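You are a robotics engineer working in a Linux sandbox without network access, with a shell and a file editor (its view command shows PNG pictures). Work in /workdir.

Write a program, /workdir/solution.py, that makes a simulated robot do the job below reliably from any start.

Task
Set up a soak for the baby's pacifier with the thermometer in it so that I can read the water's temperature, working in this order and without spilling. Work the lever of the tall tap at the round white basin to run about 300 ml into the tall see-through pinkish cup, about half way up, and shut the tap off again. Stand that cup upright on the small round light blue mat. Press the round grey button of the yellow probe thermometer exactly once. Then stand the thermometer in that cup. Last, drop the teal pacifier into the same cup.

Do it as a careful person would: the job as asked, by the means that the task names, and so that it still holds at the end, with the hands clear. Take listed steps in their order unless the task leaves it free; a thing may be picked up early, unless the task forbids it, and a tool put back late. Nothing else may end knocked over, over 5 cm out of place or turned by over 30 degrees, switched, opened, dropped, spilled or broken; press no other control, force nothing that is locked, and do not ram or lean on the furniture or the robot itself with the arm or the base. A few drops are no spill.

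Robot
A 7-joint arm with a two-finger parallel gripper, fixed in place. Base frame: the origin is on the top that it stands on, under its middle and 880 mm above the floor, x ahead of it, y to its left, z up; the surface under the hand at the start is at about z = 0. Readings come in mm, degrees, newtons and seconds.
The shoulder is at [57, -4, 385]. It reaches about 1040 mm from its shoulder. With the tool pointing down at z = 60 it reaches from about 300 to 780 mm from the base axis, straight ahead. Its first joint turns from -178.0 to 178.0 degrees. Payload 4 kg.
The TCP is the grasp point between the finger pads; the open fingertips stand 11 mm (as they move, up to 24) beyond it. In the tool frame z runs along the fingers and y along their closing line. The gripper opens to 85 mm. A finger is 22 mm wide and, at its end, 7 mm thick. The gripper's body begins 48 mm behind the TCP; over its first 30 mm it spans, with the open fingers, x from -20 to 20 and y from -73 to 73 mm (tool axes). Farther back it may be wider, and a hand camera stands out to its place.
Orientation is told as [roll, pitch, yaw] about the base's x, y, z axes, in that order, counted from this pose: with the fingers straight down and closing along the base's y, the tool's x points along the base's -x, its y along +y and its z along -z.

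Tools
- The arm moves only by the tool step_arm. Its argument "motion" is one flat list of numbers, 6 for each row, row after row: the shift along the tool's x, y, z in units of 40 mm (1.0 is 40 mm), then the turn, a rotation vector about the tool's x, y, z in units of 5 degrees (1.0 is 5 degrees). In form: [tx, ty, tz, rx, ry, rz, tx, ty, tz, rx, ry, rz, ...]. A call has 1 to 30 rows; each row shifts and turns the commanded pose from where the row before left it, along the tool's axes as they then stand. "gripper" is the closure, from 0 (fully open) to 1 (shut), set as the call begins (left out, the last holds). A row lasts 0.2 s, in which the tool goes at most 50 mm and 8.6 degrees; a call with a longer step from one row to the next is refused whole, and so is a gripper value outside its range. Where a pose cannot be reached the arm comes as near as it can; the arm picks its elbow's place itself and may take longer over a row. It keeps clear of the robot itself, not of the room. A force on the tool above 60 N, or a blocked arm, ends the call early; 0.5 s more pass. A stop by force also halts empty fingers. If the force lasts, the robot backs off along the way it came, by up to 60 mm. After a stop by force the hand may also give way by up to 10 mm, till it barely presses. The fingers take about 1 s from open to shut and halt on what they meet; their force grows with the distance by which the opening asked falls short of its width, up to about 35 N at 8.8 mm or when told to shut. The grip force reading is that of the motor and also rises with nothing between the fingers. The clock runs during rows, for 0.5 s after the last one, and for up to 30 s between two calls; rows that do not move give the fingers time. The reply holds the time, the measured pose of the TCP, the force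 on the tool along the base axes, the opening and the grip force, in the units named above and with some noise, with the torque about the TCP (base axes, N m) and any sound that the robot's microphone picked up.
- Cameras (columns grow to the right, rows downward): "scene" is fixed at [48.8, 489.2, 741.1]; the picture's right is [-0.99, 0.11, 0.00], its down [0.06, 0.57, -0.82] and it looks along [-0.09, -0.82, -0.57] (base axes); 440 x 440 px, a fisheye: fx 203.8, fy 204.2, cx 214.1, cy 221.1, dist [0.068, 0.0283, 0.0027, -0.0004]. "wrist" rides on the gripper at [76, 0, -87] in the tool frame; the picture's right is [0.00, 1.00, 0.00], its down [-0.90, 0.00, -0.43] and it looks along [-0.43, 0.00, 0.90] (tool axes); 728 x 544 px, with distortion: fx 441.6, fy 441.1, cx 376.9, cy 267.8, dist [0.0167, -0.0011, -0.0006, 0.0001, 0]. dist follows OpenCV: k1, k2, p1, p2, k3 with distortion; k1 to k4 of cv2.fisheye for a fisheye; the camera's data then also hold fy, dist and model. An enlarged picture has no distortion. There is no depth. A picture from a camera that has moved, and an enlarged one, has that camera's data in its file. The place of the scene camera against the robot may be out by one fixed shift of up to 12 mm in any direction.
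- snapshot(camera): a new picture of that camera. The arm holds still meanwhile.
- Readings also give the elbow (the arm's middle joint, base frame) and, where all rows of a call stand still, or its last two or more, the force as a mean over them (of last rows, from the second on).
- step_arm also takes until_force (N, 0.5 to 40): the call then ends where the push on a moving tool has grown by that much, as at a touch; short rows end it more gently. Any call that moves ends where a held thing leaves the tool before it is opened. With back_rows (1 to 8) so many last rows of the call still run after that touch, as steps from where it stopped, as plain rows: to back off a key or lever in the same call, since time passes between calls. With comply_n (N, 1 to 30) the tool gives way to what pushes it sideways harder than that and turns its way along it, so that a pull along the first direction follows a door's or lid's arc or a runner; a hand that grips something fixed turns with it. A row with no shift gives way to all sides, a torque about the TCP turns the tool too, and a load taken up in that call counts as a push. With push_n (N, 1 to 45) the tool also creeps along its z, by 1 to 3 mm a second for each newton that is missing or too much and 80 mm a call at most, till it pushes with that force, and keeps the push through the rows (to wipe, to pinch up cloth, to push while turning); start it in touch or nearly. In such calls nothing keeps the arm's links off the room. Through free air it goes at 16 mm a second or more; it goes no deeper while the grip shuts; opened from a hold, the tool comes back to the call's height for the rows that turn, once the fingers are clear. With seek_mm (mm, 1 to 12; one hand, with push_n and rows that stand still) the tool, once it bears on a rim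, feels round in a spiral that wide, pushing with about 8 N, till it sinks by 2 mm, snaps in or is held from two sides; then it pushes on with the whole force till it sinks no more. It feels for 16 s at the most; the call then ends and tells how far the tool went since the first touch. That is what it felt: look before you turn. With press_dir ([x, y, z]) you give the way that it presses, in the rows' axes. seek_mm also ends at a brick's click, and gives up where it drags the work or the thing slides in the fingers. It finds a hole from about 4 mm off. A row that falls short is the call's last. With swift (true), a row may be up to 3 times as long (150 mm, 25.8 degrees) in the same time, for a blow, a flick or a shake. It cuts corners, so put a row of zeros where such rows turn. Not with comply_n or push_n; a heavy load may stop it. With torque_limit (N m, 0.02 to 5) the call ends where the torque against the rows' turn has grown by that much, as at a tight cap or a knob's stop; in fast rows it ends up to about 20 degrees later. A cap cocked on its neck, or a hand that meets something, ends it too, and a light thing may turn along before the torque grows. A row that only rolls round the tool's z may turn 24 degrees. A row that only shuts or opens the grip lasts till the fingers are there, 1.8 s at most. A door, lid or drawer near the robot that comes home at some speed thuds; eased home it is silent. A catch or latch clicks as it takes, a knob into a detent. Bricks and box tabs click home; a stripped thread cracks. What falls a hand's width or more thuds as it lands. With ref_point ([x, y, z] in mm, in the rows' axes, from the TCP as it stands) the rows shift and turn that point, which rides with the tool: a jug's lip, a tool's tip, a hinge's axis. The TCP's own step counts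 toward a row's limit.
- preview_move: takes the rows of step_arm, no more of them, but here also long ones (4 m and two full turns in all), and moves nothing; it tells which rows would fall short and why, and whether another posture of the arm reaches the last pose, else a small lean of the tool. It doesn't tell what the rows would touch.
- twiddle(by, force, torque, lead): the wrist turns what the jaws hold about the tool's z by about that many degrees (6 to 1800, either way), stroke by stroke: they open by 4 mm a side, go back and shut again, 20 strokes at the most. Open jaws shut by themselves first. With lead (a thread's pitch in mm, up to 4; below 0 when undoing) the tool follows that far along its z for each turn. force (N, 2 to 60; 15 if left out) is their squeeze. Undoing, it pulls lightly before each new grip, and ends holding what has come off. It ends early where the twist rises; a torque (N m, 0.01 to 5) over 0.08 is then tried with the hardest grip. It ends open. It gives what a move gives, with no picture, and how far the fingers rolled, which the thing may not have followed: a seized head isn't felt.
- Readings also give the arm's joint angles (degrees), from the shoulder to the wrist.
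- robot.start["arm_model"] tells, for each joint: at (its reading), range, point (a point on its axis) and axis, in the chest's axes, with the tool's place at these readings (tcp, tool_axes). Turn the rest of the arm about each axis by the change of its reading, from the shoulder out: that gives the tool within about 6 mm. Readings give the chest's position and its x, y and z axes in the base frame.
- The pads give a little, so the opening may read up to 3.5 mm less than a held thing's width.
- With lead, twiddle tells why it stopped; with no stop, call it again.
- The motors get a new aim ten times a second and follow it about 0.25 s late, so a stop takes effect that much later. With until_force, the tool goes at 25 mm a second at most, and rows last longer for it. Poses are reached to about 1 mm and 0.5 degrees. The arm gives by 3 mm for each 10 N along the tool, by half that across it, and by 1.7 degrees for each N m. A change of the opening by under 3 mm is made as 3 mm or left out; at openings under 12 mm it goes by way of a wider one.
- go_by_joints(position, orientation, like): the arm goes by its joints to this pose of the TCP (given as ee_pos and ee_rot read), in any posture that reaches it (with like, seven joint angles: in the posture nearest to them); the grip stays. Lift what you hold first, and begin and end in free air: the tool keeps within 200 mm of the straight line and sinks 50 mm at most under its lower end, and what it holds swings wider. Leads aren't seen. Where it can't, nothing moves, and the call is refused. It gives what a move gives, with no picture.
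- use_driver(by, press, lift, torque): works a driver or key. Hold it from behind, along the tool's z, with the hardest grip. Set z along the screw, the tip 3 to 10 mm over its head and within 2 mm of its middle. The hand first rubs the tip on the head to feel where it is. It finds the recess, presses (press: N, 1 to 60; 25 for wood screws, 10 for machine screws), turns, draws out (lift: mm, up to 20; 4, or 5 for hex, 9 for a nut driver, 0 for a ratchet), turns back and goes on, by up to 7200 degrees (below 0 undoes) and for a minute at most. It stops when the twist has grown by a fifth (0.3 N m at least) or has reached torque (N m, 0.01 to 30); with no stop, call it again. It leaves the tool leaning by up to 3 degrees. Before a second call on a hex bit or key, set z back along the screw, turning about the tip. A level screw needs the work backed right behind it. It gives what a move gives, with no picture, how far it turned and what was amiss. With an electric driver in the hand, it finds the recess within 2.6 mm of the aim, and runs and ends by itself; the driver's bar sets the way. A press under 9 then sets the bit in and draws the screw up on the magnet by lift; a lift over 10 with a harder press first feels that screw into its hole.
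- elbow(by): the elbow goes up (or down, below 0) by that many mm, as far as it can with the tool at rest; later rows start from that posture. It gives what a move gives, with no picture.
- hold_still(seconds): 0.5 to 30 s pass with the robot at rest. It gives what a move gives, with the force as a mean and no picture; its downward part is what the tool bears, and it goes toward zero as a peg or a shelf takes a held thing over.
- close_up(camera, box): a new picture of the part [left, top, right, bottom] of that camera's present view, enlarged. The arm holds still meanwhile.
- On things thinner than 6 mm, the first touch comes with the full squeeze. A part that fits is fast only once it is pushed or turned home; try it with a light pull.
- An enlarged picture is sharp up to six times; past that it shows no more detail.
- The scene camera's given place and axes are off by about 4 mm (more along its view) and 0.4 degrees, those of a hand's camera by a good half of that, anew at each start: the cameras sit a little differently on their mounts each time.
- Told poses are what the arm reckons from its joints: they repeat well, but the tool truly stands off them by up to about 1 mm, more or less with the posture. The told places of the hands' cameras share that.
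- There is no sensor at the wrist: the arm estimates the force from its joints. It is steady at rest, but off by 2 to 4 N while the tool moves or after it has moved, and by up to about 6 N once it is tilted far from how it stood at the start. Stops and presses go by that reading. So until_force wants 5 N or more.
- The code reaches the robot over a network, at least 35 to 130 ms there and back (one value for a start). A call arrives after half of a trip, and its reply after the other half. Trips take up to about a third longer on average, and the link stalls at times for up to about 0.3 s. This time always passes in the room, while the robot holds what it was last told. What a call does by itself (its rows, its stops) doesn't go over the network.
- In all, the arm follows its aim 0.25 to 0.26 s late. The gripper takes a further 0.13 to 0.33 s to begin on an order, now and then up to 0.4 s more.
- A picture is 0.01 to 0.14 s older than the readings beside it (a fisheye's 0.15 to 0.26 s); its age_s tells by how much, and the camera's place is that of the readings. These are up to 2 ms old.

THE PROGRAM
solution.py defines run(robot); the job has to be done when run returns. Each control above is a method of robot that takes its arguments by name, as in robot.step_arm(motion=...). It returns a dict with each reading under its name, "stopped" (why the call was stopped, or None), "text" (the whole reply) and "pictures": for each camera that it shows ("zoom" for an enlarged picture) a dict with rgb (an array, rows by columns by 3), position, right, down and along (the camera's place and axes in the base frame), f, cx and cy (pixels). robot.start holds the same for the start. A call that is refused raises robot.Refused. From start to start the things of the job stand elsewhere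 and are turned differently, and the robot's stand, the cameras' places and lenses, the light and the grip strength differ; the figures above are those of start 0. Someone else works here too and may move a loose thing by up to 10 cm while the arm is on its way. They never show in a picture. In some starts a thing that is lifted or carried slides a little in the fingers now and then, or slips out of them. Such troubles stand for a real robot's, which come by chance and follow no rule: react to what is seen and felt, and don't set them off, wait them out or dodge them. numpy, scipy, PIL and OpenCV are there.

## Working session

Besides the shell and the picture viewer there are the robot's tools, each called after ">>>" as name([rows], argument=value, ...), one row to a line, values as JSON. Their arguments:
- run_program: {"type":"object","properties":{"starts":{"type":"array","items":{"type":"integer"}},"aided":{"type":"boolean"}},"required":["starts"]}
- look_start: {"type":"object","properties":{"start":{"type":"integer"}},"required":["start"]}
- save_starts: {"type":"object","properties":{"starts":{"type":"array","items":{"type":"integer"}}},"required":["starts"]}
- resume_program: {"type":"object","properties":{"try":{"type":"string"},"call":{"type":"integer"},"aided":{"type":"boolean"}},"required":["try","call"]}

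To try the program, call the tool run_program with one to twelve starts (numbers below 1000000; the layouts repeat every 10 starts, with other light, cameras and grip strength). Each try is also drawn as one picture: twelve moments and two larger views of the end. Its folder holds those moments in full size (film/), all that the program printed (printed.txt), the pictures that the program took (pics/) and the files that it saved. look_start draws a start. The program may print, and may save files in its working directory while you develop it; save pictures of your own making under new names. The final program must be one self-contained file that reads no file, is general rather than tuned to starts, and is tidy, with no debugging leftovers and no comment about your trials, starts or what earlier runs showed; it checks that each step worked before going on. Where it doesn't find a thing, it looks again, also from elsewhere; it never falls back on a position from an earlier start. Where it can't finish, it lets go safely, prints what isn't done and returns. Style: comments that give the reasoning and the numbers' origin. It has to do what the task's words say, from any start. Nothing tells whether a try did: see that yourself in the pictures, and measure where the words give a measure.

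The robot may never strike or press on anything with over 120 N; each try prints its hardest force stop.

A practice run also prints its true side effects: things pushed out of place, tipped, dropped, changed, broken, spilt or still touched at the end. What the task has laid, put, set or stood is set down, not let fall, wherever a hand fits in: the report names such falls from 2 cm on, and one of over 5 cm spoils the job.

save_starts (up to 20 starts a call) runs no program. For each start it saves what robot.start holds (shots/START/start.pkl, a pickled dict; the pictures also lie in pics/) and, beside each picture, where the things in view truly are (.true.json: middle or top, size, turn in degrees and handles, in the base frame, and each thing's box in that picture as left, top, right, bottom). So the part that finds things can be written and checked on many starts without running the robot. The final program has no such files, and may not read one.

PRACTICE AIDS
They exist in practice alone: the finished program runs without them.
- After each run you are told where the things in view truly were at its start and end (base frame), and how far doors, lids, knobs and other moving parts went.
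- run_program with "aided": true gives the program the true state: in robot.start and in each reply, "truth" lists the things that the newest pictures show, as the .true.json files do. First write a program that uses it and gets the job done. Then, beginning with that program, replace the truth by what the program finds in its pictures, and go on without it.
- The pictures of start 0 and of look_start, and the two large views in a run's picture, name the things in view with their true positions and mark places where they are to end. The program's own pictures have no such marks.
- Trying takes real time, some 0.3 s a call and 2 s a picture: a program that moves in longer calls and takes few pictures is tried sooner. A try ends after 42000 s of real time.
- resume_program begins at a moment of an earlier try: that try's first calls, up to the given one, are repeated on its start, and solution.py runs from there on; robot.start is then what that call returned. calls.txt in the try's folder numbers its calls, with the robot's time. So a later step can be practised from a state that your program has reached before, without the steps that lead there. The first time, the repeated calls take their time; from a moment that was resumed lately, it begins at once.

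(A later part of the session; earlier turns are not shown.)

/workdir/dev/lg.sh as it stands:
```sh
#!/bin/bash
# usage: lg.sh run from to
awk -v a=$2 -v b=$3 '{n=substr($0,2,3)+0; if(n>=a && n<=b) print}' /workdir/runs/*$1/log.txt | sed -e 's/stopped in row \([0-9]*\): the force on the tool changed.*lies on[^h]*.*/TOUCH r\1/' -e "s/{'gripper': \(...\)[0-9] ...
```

```bash
cd /workdir; ./dev/lg.sh 033_start131 40 120 | grep -v "snap\|> \|< locate\|< reach look\|go_b\|g0.0\|mat\|find_cup" | cut -c1-140; echo; ./dev/lg.sh 034_start134 30 240 | grep  "find_cup\|find_pac\|FAILED the\|g1.0\|blocked\|TOUCH\|reach the\|in_cup\|left the" | grep -v "drop_pacifier FAILED\|lower_pacifier FAILED\|> " | cut -c1-130 | uniq -f 2 | head -120
```

```text
[ 43 527.0] step 5 p [ 438.8 -188. 282.9] w 85.2 F [-0.7 0.1 -1.4] 
[ 44 527.0] < coloured_in_cup arr(669, 3)[ 551.3 -187.9 132. ] 
[ 44 527.0] < thermometer_in_cup arr(669, 3)[ 551.3 -187.9 132. ] 
[ 47 532.9] step 5 p [ 438. -186.8 283.7] w 85.2 F [-0.3 -0.3 1.2] 
[ 48 532.9] < coloured_in_cup arr(685, 3)[ 551.3 -187.9 132. ] 
[ 48 532.9] < thermometer_in_cup arr(685, 3)[ 551.3 -187.9 132. ] 
[ 50 535.7] < find_pacifier S([327.5 -72.1 8.5], 0.80, 7.6) roll 90 
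[ 51 538.4] step 2 g0.6 p [334.7 -75.4 196.3] w 31.5 F [0.9 0.1 1.3] 
[ 53 552.5] step 10 {'until_force': 10} p [ 326.7 -131.6 58.8] w 31.5 F [-2.1 1. 1. ] 
[ 53 552.5] < reach the pacifier way 3037 of 3528 cost 29.5 gap [27.] cpu 3.2
[ 54 552.5] < find_pacifier S([332.5 -75.3 8.5], 0.79, 49.6) roll 90 
[ 55 554.1] step 1 p [ 333.1 -133.7 58.6] w 31.5 F [-2.1 -0.3 0.1] 
[ 55 554.1] < come_over (([ 333.1 -133.5 58.5], arr(3, 3)), ([ 334. -102.2 30.6], arr(3, 3))) cpu 5.2
[ 56 556.5] step 9 {'until_force': 8} p [ 333.7 -102. 30.2] w 31.5 F [-1.8 -0.4 0.4] 
[ 57 558.2] step 2 g1.0 p [ 333.6 -101.8 30.2] w 0.0 F [-1.4 -0.3 -0.4] 
[ 58 559.8] step 2 g0.6 p [ 333.6 -101.8 30.2] w 32.0 F [-1.5 -0.4 -0.2] 
[ 58 559.8] < take FAILED the fingers closed to 0 mm, so not on the pacifier
[ 58 559.8] < lower_pacifier FAILED the fingers closed to 0 mm, so not on the pacifier
[ 58 559.8] < drop_pacifier FAILED the fingers closed to 0 mm, so not on the pacifier
[ 59 561.0] step 3 p [ 332.9 -133.8 59. ] w 32.0 F [-1.8 0.5 -1.9] 
[ 60 562.1] step 3 p [ 327.7 -130.5 108.4] w 32.0 F [-3.6 -0.8 -1.7] 
[ 66 576.2] step 5 p [ 438.6 -188.6 288.1] w 85.2 F [-1. -1.1 -0.3] 
[ 67 576.2] < pacifier_in_cup False 
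[ 70 582.1] step 5 p [ 437.8 -188.5 287.5] w 85.2 F [-1.7 -0.7 0.1] 
[ 71 582.1] < coloured_in_cup arr(670, 3)[ 550.8 -188.1 132. ] 
[ 71 582.1] < thermometer_in_cup arr(670, 3)[ 550.8 -188.1 132. ] 
[ 73 585.0] < find_pacifier S([327.6 -72.9 8.5], 0.80, 7.6) roll 90 
[ 74 588.4] step 2 g0.6 p [337.8 -76.9 196.7] w 31.5 F [-0.3 1.1 -2.9] 
[ 76 601.7] step 12 {'until_force': 10} p [ 361.5 -122.2 58.5] w 32.0 F [-0.1 0.7 -0.9] 
[ 76 601.7] < reach the pacifier way 3036 of 3528 cost 29.4 gap [25.] cpu 3.8
[ 77 601.7] < find_pacifier S([333.6 -75.7 8.5], 0.86, 39.3) roll 90 
[ 78 603.5] step 1 p [ 368.6 -123.5 58.6] w 31.5 F [-1.5 0.8 -0.9] 
[ 78 603.5] < come_over (([ 368.7 -123.5 58.5], arr(3, 3)), ([350.2 -98.1 30.6], arr(3, 3))) cpu 6.6
[ 79 605.9] step 9 {'until_force': 8} p [349.1 -97.6 30.5] w 31.5 F [-1.7 2.5 0.6] 
[ 80 607.4] step 2 g1.0 p [349.2 -97.8 30.6] w 0.0 F [-1.7 2.7 0.5] 
[ 81 609.2] step 2 g0.6 p [349.2 -97.8 30.6] w 32.0 F [-1.7 2.8 0.6] 
[ 81 609.2] < take FAILED the fingers closed to 0 mm, so not on the pacifier
[ 81 609.2] < lower_pacifier FAILED the fingers closed to 0 mm, so not on the pacifier
[ 81 609.2] < drop_pacifier FAILED the fingers closed to 0 mm, so not on the pacifier
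[ 82 610.4] step 3 p [ 369.3 -124.5 58.6] w 32.0 F [-1.7 -0.1 -2.9] 
[ 83 611.9] step 4 p [ 343.4 -102.2 107.5] w 32.0 F [-0.5 1.3 -0.9] 
[ 89 625.9] step 5 p [ 438.2 -186.8 287. ] w 84.8 F [-0.8 -1. 0. ] 
[ 90 625.9] < pacifier_in_cup False 
[ 93 632.1] step 5 p [ 438.7 -187.6 287.2] w 84.8 F [-1.3 -1. -0.4] 
[ 94 632.1] < coloured_in_cup arr(672, 3)[ 550.9 -186.9 132. ] 
[ 94 632.1] < thermometer_in_cup arr(672, 3)[ 550.9 -186.9 132. ] 
[ 96 635.0] < find_pacifier S([331.3 -75.3 8.5], 0.81, 14.2) roll 90 
[ 97 638.0] step 2 g0.6 p [338.7 -77.1 196.6] w 31.5 F [ 0.7 0.9 -1.3] 
[ 99 646.1] step 11 {'until_force': 10} p [ 337.3 -101.1 68.7] w 31.5 F [-0.9 -1.5 0.2] 
[ 99 646.1] < reach the pacifier way 1275 of 3528 cost 17.6 gap [21.] cpu 3.5
[100 646.1] < find_pacifier S([329.3 -72. 8.5], 0.88, 31.9) roll 90 
[101 648.0] step 1 p [336.7 -96.8 70.2] w 31.5 F [-0.2 0.1 0.2] 
[101 648.0] < come_over (([336.5 -96.8 69.6], arr(3, 3)), ([332.9 -82.5 30.3], arr(3, 3))) cpu 6.3
[102 650.3] step 9 {'until_force': 8} p [333. -82.6 30.1] w 31.5 F [-1. 0.8 -0.5] 
[103 651.9] step 2 g1.0 p [332.9 -82.7 30.1] w 11.5 F [-0.9 0.7 -0.7] 
[103 651.9] < take ([-3.1 0.1 24.2], arr(3, 3)) cpu 6.4
[104 652.7] step 1 p [333.9 -82. 38. ] w 11.5 F [-0.3 -0.1 -0.8] 
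[105 653.8] step 2 p [336.3 -97.7 69.8] w 11.5 F [-2.4 1.1 -1.2] 
[106 655.0] step 3 p [ 336.8 -100.1 120. ] w 11.5 F [-1.5 0. -2.9] 
[109 664.2] < reach the cup way 5 of 90 cost 7.0 gap [60.] cpu 0.8
[110 669.0] step 20 {'until_force': 7} p [ 535.2 -136.5 172.1] w 11.5 F [-1.6 2. 1.9] 
[111 670.6] step 2 g0.6 p [ 535.2 -136.5 172.2] w 32.0 F [-1.8 2. 1.7] 
[112 672.3] step 6 p [ 536.1 -136.9 273.4] w 32.0 F [-0.7 0.5 -0.1] 
[116 681.0] step 5 p [ 438.1 -188. 287.4] w 85.2 F [-1.6 -0.7 0.4] 
[117 681.0] < coloured_in_cup arr(606, 3)[ 510.9 -152.1 52. ] 
[117 681.0] < pacifier_in_cup True 
[117 681.0] real 2619

[ 37 577.7] < find_cup S([518.9 52.7 0. ], 0.60, 0.0) 
[ 37 577.7] < find_cup S([517.7 52.9 0. ], 0.61, 0.0) 
[ 37 577.7] < find_cup S([519. 50.6 0. ], 0.63, 0.0) 
[ 37 577.7] < find_pacifier S([0. 0. 0.], 0.00, 0.0) 
[ 39 591.5] < find_cup S([520. 46.8 0. ], 0.81, 0.0) 
[ 45 607.9] < coloured_in_cup arr(743, 3)[536. 14.8 124. ] 
[ 45 607.9] < thermometer_in_cup arr(743, 3)[536. 14.8 124. ] 
[ 49 612.8] < coloured_in_cup arr(750, 3)[536. 14.8 124. ] 
[ 49 612.8] < thermometer_in_cup arr(750, 3)[536. 14.8 124. ] 
[ 51 617.7] < find_pacifier S([ 824.7 -444.7 8.5], 0.85, -91.8) roll 90 
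[ 55 635.3] < reach the pacifier way 2237 of 3528 cost 22.9 gap [16.] cpu 5.2
[ 56 635.3] < find_pacifier S([ 826.4 -446.9 8.5], 0.86, -90.3) roll 90 
[ 59 641.0] step 2 g1.0 p [ 807. -446.4 30.2] w 11.9 F [ 0. 0.4 -0.8] 
[ 62 644.5] < reach FAILED the arm has no clear way to look at [520. 47. 62.]
[ 62 644.5] < reach FAILED the arm has no clear way to look at [ 628. -353. 0.]
[ 62 644.5] < reach FAILED the arm has no clear way to look at [694. -33. 0.]
[ 62 644.5] < reach FAILED the arm has no clear way to look at [ 395. -127. 0.]
[ 62 644.5] < reach FAILED the arm has no clear way to look at [ 730. -452. 0.]
[ 62 644.5] < reach FAILED the arm has no clear way to look at [293. -18. 0.]
[ 62 644.5] < reach FAILED the arm has no clear way to look at [ 519. -435. 0.]
[ 62 644.5] < reach FAILED the arm has no clear way to look at [ 835. -111. 0.]
[ 62 644.5] < reach FAILED the arm has no clear way to look at [ 277. -258. 0.]
[ 62 644.5] < reach FAILED the arm has no clear way to look at [ 566. -174. 0.]
[ 62 644.5] < reach FAILED the arm has no clear way to look at [ 628. -353. 0.]
[ 62 644.5] < reach FAILED the arm has no clear way to look at [694. -33. 0.]
[ 62 644.5] < reach FAILED the arm has no clear way to look at [ 395. -127. 0.]
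[ 62 644.5] < reach FAILED the arm has no clear way to look at [ 730. -452. 0.]
[ 62 644.5] < reach FAILED the arm has no clear way to look at [293. -18. 0.]
[ 62 644.5] < reach FAILED the arm has no clear way to look at [ 519. -435. 0.]
[ 62 644.5] < reach FAILED the arm has no clear way to look at [ 835. -111. 0.]
[ 62 644.5] < reach FAILED the arm has no clear way to look at [ 277. -258. 0.]
[ 62 644.5] < reach FAILED the arm has no clear way to look at [ 566. -174. 0.]
[ 62 644.5] < locate FAILED the cup was not found
[ 62 644.5] < cup_still_on_mat FAILED the cup was not found
[ 63 705.5] step 2 g1.0 p [ 781.7 -503.6 114.5] w 11.5 F [ 1.8 0.4 -1.8] 
[ 69 717.8] < reach FAILED the arm has no clear way to look at [520. 47. 62.]
[ 69 717.8] < reach FAILED the arm has no clear way to look at [ 628. -353. 0.]
[ 69 717.8] < reach FAILED the arm has no clear way to look at [694. -33. 0.]
[ 69 717.8] < reach FAILED the arm has no clear way to look at [ 395. -127. 0.]
[ 69 717.8] < reach FAILED the arm has no clear way to look at [ 730. -452. 0.]
[ 69 717.8] < reach FAILED the arm has no clear way to look at [293. -18. 0.]
[ 69 717.8] < reach FAILED the arm has no clear way to look at [ 519. -435. 0.]
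[ 69 717.8] < reach FAILED the arm has no clear way to look at [ 835. -111. 0.]
[ 69 717.8] < reach FAILED the arm has no clear way to look at [ 277. -258. 0.]
[ 69 717.8] < reach FAILED the arm has no clear way to look at [ 566. -174. 0.]
[ 69 717.8] < reach FAILED the arm has no clear way to look at [ 628. -353. 0.]
[ 69 717.8] < reach FAILED the arm has no clear way to look at [694. -33. 0.]
[ 69 717.8] < reach FAILED the arm has no clear way to look at [ 395. -127. 0.]
[ 74 760.7] < find_cup S([ 470.7 -604.9 0. ], 0.23, 0.0) 
[ 77 768.8] < find_cup S([524.5 47.9 0. ], 0.45, 0.0) 
[ 79 774.3] < find_cup S([ 329.4 -204.8 0. ], 0.32, 0.0) 
[ 81 777.8] < find_cup S([512.6 55.5 0. ], 0.33, 0.0) 
[ 83 783.0] < find_cup S([528.4 57.3 0. ], 0.38, 0.0) 
[ 85 786.4] < find_cup S([517.7 51.5 0. ], 0.52, 0.0) 
[ 87 791.3] < find_cup S([521.7 47.4 4. ], 0.52, 0.0) 
[ 91 797.0] < pacifier_in_cup False 
[ 95 801.4] < coloured_in_cup arr(724, 3)[537.7 15.4 124. ] 
[ 95 801.4] < thermometer_in_cup arr(724, 3)[537.7 15.4 124. ] 
[ 97 806.2] < find_pacifier S([ 824. -446.6 8.5], 0.87, -88.8) roll 90 
[ 98 809.4] < reach FAILED the arm has no clear way to the pacifier
[101 836.2] < reach the pacifier way 2237 of 3528 cost 18.7 gap [16.] cpu 8.1
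[102 836.2] < find_pacifier S([ 826.2 -448.3 8.5], 0.86, -88.3) roll 90 
[105 841.7] step 2 g1.0 p [ 806.7 -448. 30.8] w 11.5 F [ 0.9 1.5 -2.1] 
[108 845.1] < reach FAILED the arm has no clear way to look at [522. 47. 66.]
[108 845.1] < reach FAILED the arm has no clear way to look at [ 628. -353. 0.]
[108 845.1] < reach FAILED the arm has no clear way to look at [694. -33. 0.]
[108 845.1] < reach FAILED the arm has no clear way to look at [ 395. -127. 0.]
[108 845.1] < reach FAILED the arm has no clear way to look at [ 730. -452. 0.]
[108 845.1] < reach FAILED the arm has no clear way to look at [293. -18. 0.]
[108 845.1] < reach FAILED the arm has no clear way to look at [ 519. -435. 0.]
[108 845.1] < reach FAILED the arm has no clear way to look at [ 835. -111. 0.]
[108 845.1] < reach FAILED the arm has no clear way to look at [ 277. -258. 0.]
[108 845.1] < reach FAILED the arm has no clear way to look at [ 566. -174. 0.]
[108 845.1] < reach FAILED the arm has no clear way to look at [ 628. -353. 0.]
[108 845.1] < reach FAILED the arm has no clear way to look at [694. -33. 0.]
[108 845.1] < reach FAILED the arm has no clear way to look at [ 395. -127. 0.]
[108 845.1] < reach FAILED the arm has no clear way to look at [ 730. -452. 0.]
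[108 845.1] < reach FAILED the arm has no clear way to look at [293. -18. 0.]
[108 845.1] < reach FAILED the arm has no clear way to look at [ 519. -435. 0.]
[108 845.1] < reach FAILED the arm has no clear way to look at [ 835. -111. 0.]
[108 845.1] < reach FAILED the arm has no clear way to look at [ 277. -258. 0.]
[108 845.1] < reach FAILED the arm has no clear way to look at [ 566. -174. 0.]
[108 845.1] < locate FAILED the cup was not found
[108 845.1] < cup_still_on_mat FAILED the cup was not found
[109 906.1] step 2 g1.0 p [ 780.6 -505.3 114.4] w 11.5 F [ 0.4 0.8 -1.3] 
[110 907.9] go_b p [ 783.5 -491.4 114.2] w 0.0 F [ 1.2 0.2 -1.4] q [-44 85 -14 17 -13 52 66] the held thing left the tool; the com
[110 907.9] < reach FAILED the arm was stopped on its way (the held thing left the tool; the commanded pose is now the measured on
[110 907.9] < put_back FAILED the arm was stopped on its way (the held thing left the tool; the commanded pose is now the measured
[111 910.2] step 6 p [ 777.9 -485.7 173.1] w 0.0 F [ 0. 0.6 -2. ] stopped in row 6: the arm was blocked (forearm on something outs
[111 910.2] < recover FAILED the arm did not get to [ 784. -491. 210.] (stopped in row 6: the arm was blocked (forearm on somethin
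[115 919.9] < find_cup S([520.9 48.5 4. ], 0.52, 0.0) 
[119 925.5] < pacifier_in_cup False 
[123 929.8] < coloured_in_cup arr(739, 3)[536.9 16.5 128. ] 
[123 929.8] < thermometer_in_cup arr(739, 3)[536.9 16.5 128. ] 
[125 934.3] < find_pacifier S([ 801.1 -498.4 8.5], 0.82, -85.0) roll 90 
[128 943.6] < reach the pacifier way 2127 of 3528 cost 18.0 gap [21.] cpu 2.1
[129 943.6] < find_pacifier S([ 800.6 -500. 8.5], 0.91, -96.0) roll 90 
[132 948.9] step 2 g1.0 p [ 787.1 -490. 32.9] w 11.2 F [ 0.9 1.3 -2.8] 
[137 959.0] go_b p [420.8 37.6 305.3] w 0.0 F [ 0.9 1.9 -2.5] q [ 8 -1 2 139 5 11 -6] the held thing left the tool; the commanded 
[137 959.0] < reach FAILED the arm was stopped on its way (the held thing left the tool; the commanded pose is now the measured on
[137 959.0] < locate FAILED the arm was stopped on its way (the held thing left the tool; the commanded pose is now the measured o
[137 959.0] < cup_still_on_mat FAILED the arm was stopped on its way (the held thing left the tool; the commanded pose is now the 
[138 959.9] step 2 g1.0 p [421. 37.5 305.2] w 0.0 F [ 0.9 1.8 -2.5] 
[141 964.9] < find_cup S([520.2 46.1 4. ], 0.82, 0.0) 
[149 982.7] < pacifier_in_cup False 
[153 986.8] < coloured_in_cup arr(729, 3)[536.2 14.1 124. ] 
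[153 986.8] < thermometer_in_cup arr(729, 3)[536.2 14.1 124. ] 
[155 991.3] < find_pacifier S([0. 0. 0.], 0.00, 0.0) 
[157 998.2] < find_pacifier S([ 557.3 -145.7 26. ], 0.78, 16.6) 
[160 1011.3] < reach the pacifier way 2479 of 3528 cost 3.4 gap [49.] cpu 4.3
[161 1011.3] < find_pacifier S([ 560.6 -146.5 26. ], 0.92, -2.0) 
[164 1017.0] step 2 g1.0 p [ 560.1 -147.4 37.9] w 12.2 F [0.9 1. 0.1] 
[169 1024.7] < find_cup S([520.5 47.5 4. ], 0.51, 0.0) 
[170 1029.5] < reach the cup way 75 of 90 cost 45.0 gap [60.] cpu 0.7
[178 1045.3] < pacifier_in_cup False 
[180 1049.3] < find_cup S([519.6 46.2 4. ], 0.82, 0.0) 
[186 1064.6] < pacifier_in_cup False 
[190 1070.0] < coloured_in_cup arr(781, 3)[535.6 18.2 128. ] 
[190 1070.0] < thermometer_in_cup arr(781, 3)[535.6 18.2 128. ] 
[192 1074.8] < find_pacifier S([0. 0. 0.], 0.00, 0.0) 
```

```bash
cd /workdir; ls; wc -l src/*.py; cat mk.sh; cat src/a_base.py
```

```text
__pycache__
dev
m_scene0.png
m_scene1.png
m_wrist0.png
m_wrist1.png
mk.sh
pics
runs
shots
solution.py
src
start0
t1.py
  176 src/a_base.py
  424 src/b_arm.py
  113 src/c_view.py
  374 src/d_find.py
  179 src/e_grips.py
  562 src/f_job.py
 1828 total
#!/bin/bash
cd /workdir
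cat src/[a-x]_*.py > solution.py
if [ "$1" != "final" ]; then cat dev/dbg.py >> solution.py; fi
python -m py_compile solution.py && wc -l solution.py
"""Fill the cup at the tap, stand it on the mat, and put the thermometer and the pacifier in.

Everything is found with the wrist camera, by laying the known outline of a thing over the
picture. Free moves are checked against a model of the arm and of what was seen on the counter.
Lengths are in mm and angles in degrees, in the robot's base frame unless said otherwise.
"""
import itertools
from collections import namedtuple

import cv2
import numpy as np
from scipy import ndimage
from scipy.interpolate import interp1d
from scipy.spatial import cKDTree
from scipy.spatial.transform import Rotation, Slerp

UP = np.array([0.0, 0.0, 1.0])
TOOL_DOWN = np.diag([-1.0, 1.0, -1.0])   # the pose from which roll, pitch and yaw are counted
CAMERA_AT = np.array([76.0, 0.0, -87.0])  # wrist camera in the tool frame, from the data sheet
CAMERA_DIP = 25.5                         # it looks this far in toward the fingers
FULL_OPENING = 85.0

# Shapes of the things, as measured in wrist pictures.
CUP_HEIGHT, CUP_FOOT_R, CUP_RIM_R = 135.0, 36.0, 49.5
CUP_WALL, CUP_FLOOR = 1.5, 3.0
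MAT_R, MAT_HEIGHT = 46.0, 4.0
BULB_R, BULB_HEIGHT = 8.5, 26.0  # the pacifier's teat, when it stands on its shield
SHIELD_RADII, SHIELD_HEIGHT = np.array([20.0, 14.5, 0.0]), 7.0  # the ring adds 19 across it
# The thermometer in its own frame: from its middle, x toward the tip and z out of the display.
BODY_ENDS, BODY_HALF_WIDTH, BODY_HALF_THICKNESS = (-85.0, -5.0), 14.0, 7.0
TIP = np.array([85.0, 0.0, 0.0])
BUTTON, BUTTON_R, DISPLAY = np.array([-73.0, 0.0, 11.0]), 6.0, np.array([-31.0, 0.0, 8.0])
GRIP_AT = -70.0  # held near its end, it reaches the cup's floor with the fingers above the rim
BASIN_R, BASIN_HEIGHT, BASIN_FLOOR = 195.0, 111.0, 12.0
DRAIN_R, DRAIN_HEIGHT = 20.0, 10.0
# Radius and height, up the basin's inside and down its outside.
BASIN_PROFILE = [(0, 8), (105, 8), (150, 40), (178, 85), (184, 111), (195, 111), (181, 55), (145, 15)]

# The tap in the basin's frame: origin under the drain, x along the wall (away from the lever's
# side), y away from the wall. Each tube is a centre line and a radius.
SPOUT = np.array([0.0, -70.0, 330.0])
TAP_TUBES = [
    ([(0, -250, 20), (0, -250, 158)], 20.0),
    ([(0, -250, 170), (0, -250, 345)], 10.5),
    ([(0, -228, 379), (0, -175, 401.5)], 10.5),
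    ([(0, -145, 401.5), (0, -92, 379)], 10.5),
    ([(0, -70, 355), (0, -70, 332)], 10.5),
]
# The lever is a pin that stands on its pivot when shut, and opens by tipping toward y.
LEVER_PIVOT, LEVER_PIN, LEVER_R = np.array([-35.0, -250.0, 135.0]), np.array([-4.5, 0.0, 89.0]), 5.5
WALL_Y = -385.0  # the front of the plugs in the wall
SHELVES = ((-np.inf, -np.inf, 455.0), (-335.0, -222.0, np.inf))  # opposite corners, basin's frame
ROBOT_FOOT = ((-np.inf, -130.0, -np.inf), (120.0, 215.0, 100.0))  # the same, in the base frame


class Failed(Exception):
    """A step of the job has gone wrong."""


class NoWay(Failed):
    """No move to where the arm should go is both in reach and clear."""


# ---------------------------------------------------------------- geometry

def heading(azimuth):
    """Level unit vector(s) at an azimuth."""
    a = np.radians(azimuth)
    return np.stack([np.cos(a), np.sin(a), np.zeros_like(a)], axis=-1)


def azimuth_of(v):
    return float(np.degrees(np.arctan2(v[1], v[0])))


def turn(axis, angle):
    return Rotation.from_rotvec(np.asarray(axis, float) * angle, degrees=True).as_matrix()


def tool_axes(azimuth, tilt, lean=0.0):
    """Tool pointing `tilt` from straight down toward `azimuth`, the camera on that side.

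    `lean` then rolls it about the level line toward the azimuth.
    """
    ahead, t = heading(azimuth), np.radians(tilt)
    z = np.sin(t) * ahead - np.cos(t) * UP
    x = np.cos(t) * ahead + np.sin(t) * UP
    return turn(ahead, lean) @ np.column_stack([x, np.cross(z, x), z])


def camera_pose(target, azimuth, slant, distance):
    """Tool pose whose camera looks at `target` toward `azimuth`, `slant` from straight down.

    The target shows 8 degrees above the picture's middle, as the fingers fill its lower part.
    """
    axes = tool_axes(azimuth, slant + CAMERA_DIP - 8)
    eye = target - distance * tool_axes(azimuth, slant)[:, 2]
    return eye - axes @ CAMERA_AT, axes


def at_height(p, z):
    return np.array([p[0], p[1], z], float)


def level_distance(a, b):
    return np.linalg.norm((np.asarray(a) - np.asarray(b))[..., :2], axis=-1)


def box_distance(points, box):
    return np.linalg.norm(points - np.clip(points, *box), axis=-1)


def polyline(corners, step):
    """Points about `step` apart along straight pieces."""
    corners = np.asarray(corners, float)
    return np.vstack([np.linspace(a, b, int(np.linalg.norm(b - a) / step) + 2)
                      for a, b in zip(corners, corners[1:])])


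def lathe(profile, step=7.0):
    """Points on the surface that a (radius, height) profile sweeps about the z axis."""
    return np.vstack([r * heading(np.linspace(0, 360, int(2 * np.pi * r / step) + 1,
                                              endpoint=False)) + z * UP
                      for r, z in polyline(profile, step)])


def cup_radius(height):
    return CUP_FOOT_R + (CUP_RIM_R - CUP_FOOT_R) * height / CUP_HEIGHT


def water_volume(level):
    """Millilitres in the cup when the water stands `level` above its foot (a cone's frustum)."""
    r0, r1 = cup_radius(CUP_FLOOR) - CUP_WALL, cup_radius(level) - CUP_WALL
    return np.pi * (level - CUP_FLOOR) * (r0 * r0 + r0 * r1 + r1 * r1) / 3000.0


class Basin:
    """The basin's frame: where its drain is and which way the counter runs."""

    def __init__(self, x, y, azimuth):
        self.origin, self.azimuth = np.array([x, y, 0.0]), float(azimuth)
        self.axes = turn(UP, azimuth)

    def to_base(self, p):
        return np.asarray(p, float) @ self.axes.T + self.origin

    def from_base(self, p):
        return (np.asarray(p, float) - self.origin) @ self.axes

    def holds(self, place):
        return level_distance(place, self.origin) < BASIN_R - CUP_RIM_R

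    def beside(self, foot, gap):
        """`foot`; or, where a cup there would be within `gap` of the rim, the nearest place farther out."""
        least = 0.0 if self.holds(foot) else BASIN_R + cup_radius(BASIN_HEIGHT) + gap
        return foot + heading(azimuth_of(foot - self.origin)) * max(least - level_distance(foot, self.origin), 0)


def finger_reach(opening):
    """How far the fingertips stand beyond the TCP: 11 mm open and 24 mm shut, along an arc."""
    return 24.0 - 13.0 * (opening / FULL_OPENING) ** 2.5


def hand_spheres(opening):
    """Spheres (x, y, z, radius; tool frame) that cover fingers, knuckles, body and cameras."""
    tip, half = finger_reach(opening), opening / 2
    knuckle = 42.0 + 10.0 * opening / FULL_OPENING  # the hand is 127 wide shut and 146 open
    one_side = [(x, half + 5, tip - back, 7) for x in (-5, 5) for back in (6, 18, 31)]
    one_side += [(0, half + 12, tip - 46, 15), (0, (half + 12 + knuckle) / 2, tip - 58, 19),
                 (0, knuckle, -66, 22), (0, 22, -68, 22), (55, 28, -160, 25)]
    one_side += [(-44, 11, z, 14) for z in (-93, -112)]  # the box on the hand's back
    middle = [(0, 0, -105, 40), (0, 0, -140, 44), (78, 0, -98, 25), (50, 0, -115, 15),
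              (60, 0, -160, 25)]
    one_side = np.array(one_side, float)
    return np.vstack([one_side, one_side * [1, -1, 1, 1], middle])
```

```bash
cd /workdir; cat src/b_arm.py
```

```text
# ---------------------------------------------------------------- the arm and its surroundings

NO_LOAD = np.zeros((0, 4))
UPPER_ARM, FOREARM = 420.8, 314.3  # between the joints' axes in the arm's model
STRETCH = UPPER_ARM + FOREARM


def tightness(gaps):
    """The cost of passing close to something: what was seen may be a few mm off."""
    return np.maximum(25 - gaps, 0) ** 2 / 10


def strain(stretch):
    """The cost of reaching far: with the elbow bent by under 40 degrees the shoulder sags and lags."""
    return np.maximum(stretch - STRETCH * np.cos(np.radians(40 / 2)), 0) / 3


class Kinematics:
    """The arm's model, for many postures (rows of seven joint angles) at once."""

    def __init__(self, start):
        model, chest = start["arm_model"], np.array(start["chest axes"]).T
        origin = np.array(start["chest position"])
        self.home = np.array(model["at"])
        self.low, self.high = np.array(model["range"]).T
        self.points = np.array(model["point"]) @ chest.T + origin
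        self.axes = np.array(model["axis"]) @ chest.T
        self.axes /= np.linalg.norm(self.axes, axis=1, keepdims=True)
        self.tcp = chest @ model["tcp"] + origin
        self.tool = Rotation.from_matrix(chest @ np.array(model["tool_axes"]).T).as_matrix()

    def forward(self, q):
        """TCP, tool axes, and a point and direction of each joint's axis."""
        angles = np.radians(q - self.home)
        rot, shift = np.tile(np.eye(3), (len(q), 1, 1)), np.zeros((len(q), 3))
        points, axes = [], []
        for point, axis, angle in zip(self.points, self.axes, angles.T):
            points.append(rot @ point + shift)
            axes.append(rot @ axis)
            rot = rot @ Rotation.from_rotvec(np.outer(angle, axis)).as_matrix()
            shift = points[-1] - rot @ point
        return rot @ self.tcp + shift, rot @ self.tool, np.stack(points, 1), np.stack(axes, 1)

    def solve(self, q, position, axes, steps, tidy=0.0):
        """Move postures to a pose by the least joint motion, which is also what step_arm does.

        `tidy` draws the spare freedom toward an elbow on top and a wrist in mid range.
        Returns the postures and whether each arrived, 2 degrees inside the joints' ranges.
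        """
        arm = 300.0  # weighs a shift against a turn
        for step in range(steps + 1):
            tcp, tool, points, joints = self.forward(q)
            twist = Rotation.from_matrix(axes @ tool.transpose(0, 2, 1)).as_rotvec()
            error = np.hstack([(position - tcp) / arm, twist])
            if step == steps:
                return q, np.linalg.norm(error, axis=1) < 0.006
            moves = np.concatenate([np.cross(joints, tcp[:, None] - points) / arm, joints], 2)
            inverse = moves @ np.linalg.inv(moves.transpose(0, 2, 1) @ moves + 1e-3 * np.eye(6))
            change = np.degrees(inverse @ error[..., None])[..., 0]
            if step < steps - 6:
                pull = -tidy * (q * [0, 0, 1, 0, 0.3, 0, 0.3])[..., None]
                change += (pull - inverse @ (moves.transpose(0, 2, 1) @ pull))[..., 0]
            change /= np.maximum(1, np.abs(change).max(axis=1, keepdims=True) / 20)
            q = np.clip(q + change, self.low + 2, self.high - 2)

    def spheres(self, q, hand):
        """Centres (postures x spheres x 3) and radii that cover the hand and the arm's links."""
        tcp, tool, points, _ = self.forward(q)
        centres = [tcp[:, None] + hand[:, :3] @ tool.transpose(0, 2, 1)]
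        radii = [hand[:, 3]]
        for inner, outer, count, radius in ((5, 6, 5, 46), (3, 5, 7, 49), (2, 3, 4, 56)):
            share = np.linspace(0, 0.85, count)[:, None]
            centres.append(points[:, [inner]] * (1 - share) + points[:, [outer]] * share)
            radii.append(np.full(count, radius))
        return np.concatenate(centres, 1), np.concatenate(radii)


class Room:
    """What the arm has to keep clear of: the counter, the wall, and named clouds of points."""

    FAR = 60.0  # gaps wider than this all count the same
    LOW = 42.0  # false matches on flat things reach about this high

    def __init__(self):
        self.basin, self.clouds = None, {}
        self.edges = np.zeros((0, 3))  # what stereo has shown of the things on the counter
        self.floor = 260.0             # till then, the hand stays above any bottle or toothbrush

    def set(self, name, points):
        self.clouds[name] = cKDTree(points)

    def forget(self, name):
        self.clouds.pop(name, None)

    def set_basin(self, basin):
        self.basin = basin
        self.set("basin", basin.to_base(lathe(BASIN_PROFILE)))
        line = polyline([p for corners, _ in TAP_TUBES for p in corners], 6.0)
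        radius = np.where(line[:, 2] < 170, 20.0, 11.0)[:, None]
        self.set("tap", basin.to_base(np.vstack(
            [line + radius * d for d in np.vstack([np.eye(3), -np.eye(3)])])))
        self.set("lever", basin.to_base(polyline([LEVER_PIVOT, LEVER_PIVOT + LEVER_PIN], 6)))

    def add_edges(self, points):
        """Take in edge points, without those of basin, tap, wall and robot, whose shape is known."""
        local = self.basin.from_base(points)
        new = ((level_distance(local, [0, 0, 0]) > BASIN_R + 12) & (local[:, 1] > WALL_Y + 20)
               & (level_distance(local, LEVER_PIVOT + [25, 0, 0]) > 50)
               & (box_distance(points * [1, 1, 0], ROBOT_FOOT) > 15))
        self.keep_edges(np.vstack([self.edges, points[new]]))

    def set_thing(self, name, points):
        """One of the job's things is kept track of by name, so its edges are not clutter."""
        self.set(name, points)
        own = ((cKDTree(points[:, :2]).query(self.edges[:, :2])[0] < 14)
               & (self.edges[:, 2] < max(1.3 * points[:, 2].max(), self.LOW)))
        self.keep_edges(self.edges[~own])

    def forget_low_edges(self, place):
        self.keep_edges(self.edges[(level_distance(self.edges, place) > 120) | (self.edges[:, 2] > self.LOW)])

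    def keep_edges(self, points):
        """Keep the highest edge in each 5 mm square, and count all under it as solid."""
        points = points[np.argsort(-points[:, 2])]
        self.edges = points[np.unique(np.round(points[:, :2] / 5), axis=0, return_index=True)[1]]
        solid = np.vstack([self.edges - depth * UP for depth in range(0, 280, 8)])
        self.set("clutter", solid[solid[:, 2] > 0])

    def crowded(self, place):
        """Whether something higher than the fingers are long stands within a hand's width of a place."""
        return np.any((level_distance(self.edges, place) < 150) & (self.edges[:, 2] > 60))

    def highest_near(self, places, radius):
        """For each place, the top of what stands within `radius`. The tap is passed under, not over."""
        points = np.vstack([tree.data for name, tree in self.clouds.items() if name not in ("tap", "lever")])
        return np.array([points[level_distance(points, p) < radius, 2].max(initial=0) for p in places])

    def hides(self, place, eyes, ignore):
        """For each eye, whether something reaches into its view of the 25 mm round a place."""
        shares = np.linspace(0.3, 0.8, 10)
        return self.gaps(place + shares[:, None] * (eyes[:, None] - place), 5 + 25 * (1 - shares), ignore) < 0

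    def gaps(self, centres, radii, ignore=()):
        """The narrowest gap between the spheres and anything else, for each posture."""
        gap = centres[..., 2] - (-np.inf if "counter" in ignore else self.floor)
        if self.basin is not None:
            local = self.basin.from_base(centres)
            gap = np.minimum(gap, np.minimum(local[..., 1] - WALL_Y, box_distance(local, SHELVES)))
        for name, tree in self.clouds.items():
            if name not in ignore:
                reach = self.FAR + radii.max()
                gap = np.minimum(gap, tree.query(centres, distance_upper_bound=reach)[0])
        return np.minimum((gap - radii).min(axis=1), self.FAR)


class Arm:
    """Moves the arm, and keeps its newest readings."""

    def __init__(self, robot, room):
        self.robot, self.room = robot, room
        self.model = Kinematics(robot.start)
        self.random = np.random.default_rng(0)
        self.load = NO_LOAD  # spheres round what the hand holds, in the tool frame
        self.entry = None  # the pose in free air at which the last swing ended
        self.goal = None  # the last pose of the way that was chosen last
        self.failed_goals = []
        self.camera_shift = np.zeros(3)
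        self.take(robot.start)

    def take(self, reply):
        self.reply = reply
        self.position = np.array(reply["ee_pos"], float)
        self.axes = Rotation.from_euler("xyz", reply["ee_rot"], degrees=True).as_matrix() @ TOOL_DOWN
        self.joints = np.array(reply["joint angles"], float)
        self.opening = reply["width"]
        return reply

    def look(self):
        return View(self.robot.snapshot(camera="wrist")["pictures"]["wrist"], self)

    def grip(self, opening):
        self.take(self.robot.step_arm(motion=[0.0] * 12, gripper=1 - opening / FULL_OPENING))

    def follow(self, poses, start=None, **options):
        """One row for each pose, counted from `start` or from here. Returns why it stopped, or None."""
        rows, (p, axes) = [], start or (self.position, self.axes)
        for next_p, next_axes in poses:
            rows.append([*axes.T @ (next_p - p) / 40,
                         *Rotation.from_matrix(axes.T @ next_axes).as_rotvec(degrees=True) / 5])
            p, axes = next_p, next_axes
        for first in range(0, len(rows), 30):
            reply = self.take(self.robot.step_arm(motion=np.ravel(rows[first:first + 30]).tolist(), **options))
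            if reply["stopped"]:
                return reply["stopped"]
        return None

    def steps_along(self, way, speed, smooth):
        """Poses 0.2 s apart on straight lines through a way's poses; if `smooth`, slow at start and end."""
        points = np.array([self.position] + [p for p, _ in way])
        turns = Rotation.from_matrix([self.axes] + [axes for _, axes in way])
        # A degree of turn counts as 6 mm, so that both limits of a row are met at about 240 mm/s.
        lengths = np.maximum(np.linalg.norm(np.diff(points, axis=0), axis=1),
                             6 * np.degrees((turns[1:] * turns[:-1].inv()).magnitude()))
        marks = np.r_[0, np.cumsum(np.maximum(lengths, 0.01))]
        count = int(marks[-1] * (np.pi / 2 if smooth else 1) / (0.2 * speed)) + 1
        shares = np.arange(1, count + 1) / count
        steps = marks[-1] * ((1 - np.cos(np.pi * shares)) / 2 if smooth else shares)
        return list(zip(interp1d(marks, points, axis=0)(steps), Slerp(marks, turns)(steps).as_matrix()))

    def glide(self, way, speed):
        """A move through a way's poses that has to arrive."""
        stopped = self.follow(self.steps_along(way, speed, smooth=True))
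        if stopped or np.linalg.norm(self.position - way[-1][0]) > 12:
            raise Failed(f"the arm did not get to {np.round(way[-1][0])} ({stopped or 'out of reach'})")

    def move(self, position, axes=None, speed=200.0):
        self.glide([(position, self.axes if axes is None else axes)], speed)

    def feel(self, position, axes=None, speed=25.0, force=6.0):
        """A slow straight move that ends at a touch. Returns whether it touched."""
        poses = self.steps_along([(position, self.axes if axes is None else axes)], speed, smooth=False)
        return self.follow(poses, until_force=force) is not None

    def hand(self, opening=None, load=None):
        return np.vstack([hand_spheres(self.opening if opening is None else opening),
                          self.load if load is None else load])

    def gaps(self, q, ignore=(), **hand):
        hand = self.hand(**hand)
        centres, radii = self.model.spheres(q, hand)
        # The robot's foot and its column, 55 mm round the first joint, are in the hand's way only.
        near, first_joint = centres[:, :len(hand)], self.model.points[0]
        column = box_distance(near, [at_height(first_joint, z) for z in (0, self.model.points[1][2])]) - 55
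        own = (np.minimum(column, box_distance(near, ROBOT_FOOT)) - hand[:, 3]).min(axis=1)
        return np.minimum(own, self.room.gaps(centres, radii, ignore))

    def trace(self, q, ways):
        """Postures along straight moves through each way's poses, and which ways can be done."""
        postures, done = [q], np.ones(len(q), bool)
        for leg in range(len(ways[0])):
            p0, axes0 = self.model.forward(q)[:2]
            p1, axes1 = (np.array([way[leg][k] for way in ways]) for k in (0, 1))
            twist = Rotation.from_matrix(axes1 @ axes0.transpose(0, 2, 1)).as_rotvec()
            count = int(max(np.linalg.norm(p1 - p0, axis=1).max() / 25, np.abs(twist).max() / 0.1)) + 1
            for s in np.arange(1, count + 1) / count:
                axes = Rotation.from_rotvec(s * twist).as_matrix() @ axes0
                q, arrived = self.model.solve(q, p0 + s * (p1 - p0), axes, 5)
                postures.append(q)
                done &= arrived
        return np.stack(postures, 1), done

    def doubt(self, ways):
        """The cost of ending like a way that has failed: within 60 mm and 45 degrees of it."""
        places, turns = np.array([way[-1][0] for way in ways]), Rotation.from_matrix([way[-1][1] for way in ways])
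        cost = np.zeros(len(ways))
        for place, axes in self.failed_goals:
            angles = np.degrees((turns * Rotation.from_matrix(axes).inv()).magnitude())
            cost += np.maximum(45 - angles, 0) * (np.linalg.norm(places - place, axis=1) < 60)
        return cost

    def shortlist(self, ways, costs, gap, ignore=(), **hand):
        """Numbers of the most promising ways, judged quickly by hand and forearm with the elbow on top."""
        hand, model = self.hand(**hand), self.model
        p, axes = (np.array([[pose[k] for pose in way] for way in ways]) for k in (0, 1))
        wrist = p + axes @ model.tool.T @ (model.points[5] - model.tcp)
        stretch = np.linalg.norm(model.points[1] - wrist, axis=2, keepdims=True)
        inward = (model.points[1] - wrist) / stretch
        upward = (UP - inward * inward[..., 2:]) / np.sqrt(1 - inward[..., 2:] ** 2)
        cosine = np.clip((FOREARM ** 2 + stretch ** 2 - UPPER_ARM ** 2) / (2 * FOREARM * stretch), -1, 1)
        to_elbow = cosine * inward + np.sqrt(1 - cosine ** 2) * upward
        forearm = wrist[:, :, None] + to_elbow[:, :, None] * np.arange(0, 250, 50)[:, None]
        centres = np.concatenate([p[:, :, None] + hand[:, :3] @ np.swapaxes(axes, -1, -2), forearm], axis=2)
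        radii = np.tile(np.r_[hand[:, 3], np.full(5, 42)], p.shape[1])
        gaps = self.room.gaps(centres.reshape(len(ways), -1, 3), radii, ignore)
        stretch = stretch.max(axis=(1, 2))
        cost = np.array(costs) + tightness(gaps) + strain(stretch)
        return [i for i in np.argsort(cost) if gaps[i] > gap - 3 and stretch[i] < STRETCH + 5][:120]

    def postures_for(self, ways, numbers):
        """Distinct postures at the first poses of the ways with these numbers, and each one's number."""
        # Seeds: elbow on top with the wrist rolled to either side, and the present posture.
        wrists = ((0, 30, 0), (0, 30, 120), (0, 30, -120), (80, -30, 60), (-80, -30, -60))
        seeds = np.array([[[azimuth_of(ways[i][0][0]), 45, 0, 95, *wrist] for wrist in wrists] + [self.joints]
                          for i in numbers]).reshape(-1, 7)
        index = np.repeat(numbers, len(wrists) + 1)
        p, axes = (np.array([ways[i][0][k] for i in index]) for k in (0, 1))
        q, arrived = self.model.solve(seeds, p, axes, 40, tidy=0.2)
        # The elbow stays on top and ahead, away from the shelves and from the camera's pole.
        arrived &= (q[:, 1] > -3) & (np.abs(q[:, 2]) < 45)
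        _, distinct = np.unique(np.c_[index, np.round(q / 15)][arrived], axis=0, return_index=True)
        return q[arrived][distinct], index[arrived][distinct]

    def rank(self, q, index, ways, costs, gap=3.0, **check):
        """Of postures and their ways (lists of poses), those in reach and clear, the best first."""
        if len(q):
            postures, done = self.trace(q, [ways[i] for i in index])
            postures, index = postures[done], index[done]
        if not len(index):
            return []
        gaps = self.gaps(postures.reshape(-1, 7), **check).reshape(len(index), -1).min(axis=1)
        spare = np.minimum(postures - self.model.low, self.model.high - postures).min(axis=(1, 2))
        # A point of cost stands for about 10 degrees of joint travel. An untwisted arm is
        # preferred, as it leaves room for the straight moves that follow.
        stretch = STRETCH * np.cos(np.radians(postures[..., 3].min(axis=1) / 2))
        cost = (np.array(costs)[index] + tightness(gaps) + strain(stretch) + np.maximum(12 - spare, 0)
                + np.abs(postures[:, 0] - self.joints).max(axis=1) / 10
                + np.abs(postures[:, 0, [2, 4]]).sum(axis=1) / 15)
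        return [(index[i], postures[i, 0]) for i in np.argsort(cost) if gaps[i] >= gap]

    def route(self, goal):
        """Postures that lead to `goal` by clear straight lines in joint space, or None."""
        ends = np.array([self.joints, goal])
        end_points, end_gaps = self.model.forward(ends)[0], self.gaps(ends)

        def clear(q):
            # The gap may be as narrow as it is at either end, but has to widen from there to 30.
            away = np.linalg.norm(self.model.forward(q)[0][:, None] - end_points, axis=2)
            return self.gaps(q) >= np.minimum((end_gaps - 4 + away / 10).min(axis=1), 30)

        def leg_clear(a, b):  # steps of 2 degrees are 25 mm at the hand
            return clear(np.linspace(a, b, int(np.abs(b - a).max() / 2) + 2)).all()

        if leg_clear(*ends):
            return [goal]
        for spread in (10, 20, 35):
            share = self.random.uniform(0.1, 0.9, (60, 1))
            vias = self.joints + share * (goal - self.joints) + self.random.normal(0, spread, (60, 7))
            vias[:, 1] -= spread  # a more upright upper arm lifts the hand
            vias = np.clip(vias, self.model.low + 5, self.model.high - 5)
            vias = vias[clear(vias) & (vias[:, 1] > -3)]
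            for via in sorted(vias, key=lambda via: np.linalg.norm(via - ends, axis=1).sum()):
                if leg_clear(self.joints, via) and leg_clear(via, goal):
                    return [via, goal]
        return None

    def swing(self, goal):
        """Go to a posture along the straight line in joint space."""
        start = self.joints
        tcp, axes = self.model.forward(np.linspace(start, goal, 9))[:2]
        # go_by_joints refuses arcs that sink 50 mm or bulge 200 mm: those go in two halves.
        bulge = np.linalg.norm(tcp - np.linspace(tcp[0], tcp[-1], 9), axis=1).max()
        if bulge > 150 or tcp[:, 2].min() < min(tcp[0, 2], tcp[-1, 2]) - 35:
            self.swing((start + goal) / 2)
            return self.swing(goal)
        angles = Rotation.from_matrix(axes[-1] @ TOOL_DOWN).as_euler("xyz", degrees=True)
        reply = self.take(self.robot.go_by_joints(
            position=tcp[-1].tolist(), orientation=angles.tolist(), like=goal.tolist()))
        if reply["stopped"]:
            raise Failed(f"the arm was stopped on its way ({reply['stopped']})")

    def free_air_near(self, q, gap, **check):
        """A posture with room to swing in, one straight and clear move from `q`: upward and maybe aside."""
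        if self.gaps(q[None])[0] >= 35:
            return q
        p, axes = (part[0] for part in self.model.forward(q[None])[:2])
        sideways = np.vstack([np.zeros(3)] + [d * heading(np.arange(0, 360, 45)) for d in (25, 60, 120)])
        offsets = np.vstack([sideways + height * UP for height in (50, 100, 150)])
        postures, done = self.trace(np.tile(q, (len(offsets), 1)), [[(p + o, axes)] for o in offsets])
        gaps = self.gaps(postures.reshape(-1, 7), **check).reshape(len(offsets), -1).min(axis=1)
        cost = tightness(gaps) + tightness(self.gaps(postures[:, -1]) - 8) + np.linalg.norm(offsets, axis=1) / 50
        cost[~done | (gaps < gap)] = np.inf
        return postures[np.argmin(cost), -1] if np.isfinite(cost.min()) else q

    def reach(self, ways, costs, purpose, gap=3.0, **check):
        """Go to the first pose of the best way that can be got to, and return that way's number."""
        opening = self.opening if len(self.load) else check.get("opening", self.opening)
        if opening < self.opening - 3:  # the hand travels as narrow as it can
            self.grip(opening)
        costs = costs + self.doubt(ways)
        numbers = self.shortlist(ways, costs, min(gap, 3), **check)
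        ranked = self.rank(*self.postures_for(ways, numbers), ways, costs, gap, **check) if numbers else []
        for number, posture in ranked[:8]:
            route = self.route(self.free_air_near(posture, min(gap, 3), **check))
            if route is None:
                continue
            self.goal = ways[number][-1]
            try:
                for goal in route:
                    self.swing(goal)
            except self.robot.Refused:
                continue
            self.entry = self.position, self.axes
            if opening > self.opening + 3:
                self.grip(opening)
            if np.linalg.norm(self.position - ways[number][0][0]) > 3 and self.feel(*ways[number][0], force=10):
                self.move(*self.entry)
                raise Failed(f"the hand met something on its way to {purpose}")
            return number
        raise NoWay(f"the arm has no clear way to {purpose}")

    def choose(self, ways, costs, purpose, **check):
        """The best way that straight moves can follow from here. These keep a held cup upright."""
        postures = np.tile(self.joints, (len(ways), 1))
        ranked = self.rank(postures, np.arange(len(ways)), ways, costs + self.doubt(ways), **check)
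        if not ranked:
            raise NoWay(f"the arm has no clear way to {purpose}")
        self.goal = ways[ranked[0][0]][-1]
        return ways[ranked[0][0]]

    def aim(self, target, distance, slant=10.0, azimuth=None, offsets=((0, 0, 0),)):
        """Point the camera at `target`, about as asked. Returns the poses for the offsets."""
        azimuth = azimuth_of(target) if azimuth is None else azimuth
        changes = list(itertools.product((0, -20, 20, -45, 45), (0, 12, -12, 25, -25, -36),
                                         (0, 60, 130)))
        poses = [camera_pose(target, azimuth + a, slant + s, distance + d) for a, s, d in changes]
        ways = [[(p + offset, axes) for offset in offsets] for p, axes in poses]
        costs = [abs(a) / 4 + abs(s) / 1.5 + d / 6 for a, s, d in changes]
        opening = self.opening if len(self.load) else FULL_OPENING  # open fingers hide the least
        return ways[self.reach(ways, costs, f"look at {np.round(target)}", gap=20, opening=opening)]

    def look_at(self, target, distance, slant=10.0, azimuth=None):
        self.aim(target, distance, slant, azimuth)
        return self.look()

    def look_from_above(self, target, distance, azimuths, spread):
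        """Pictures from over a target: one from `spread` toward each azimuth, or for None from the middle."""
        offsets = [np.zeros(3) if a is None else spread * heading(a) for a in azimuths]
        views = []
        for pose in self.aim(target, distance, offsets=offsets):
            if views:
                self.move(*pose)
            views.append(self.look())
        return views
```

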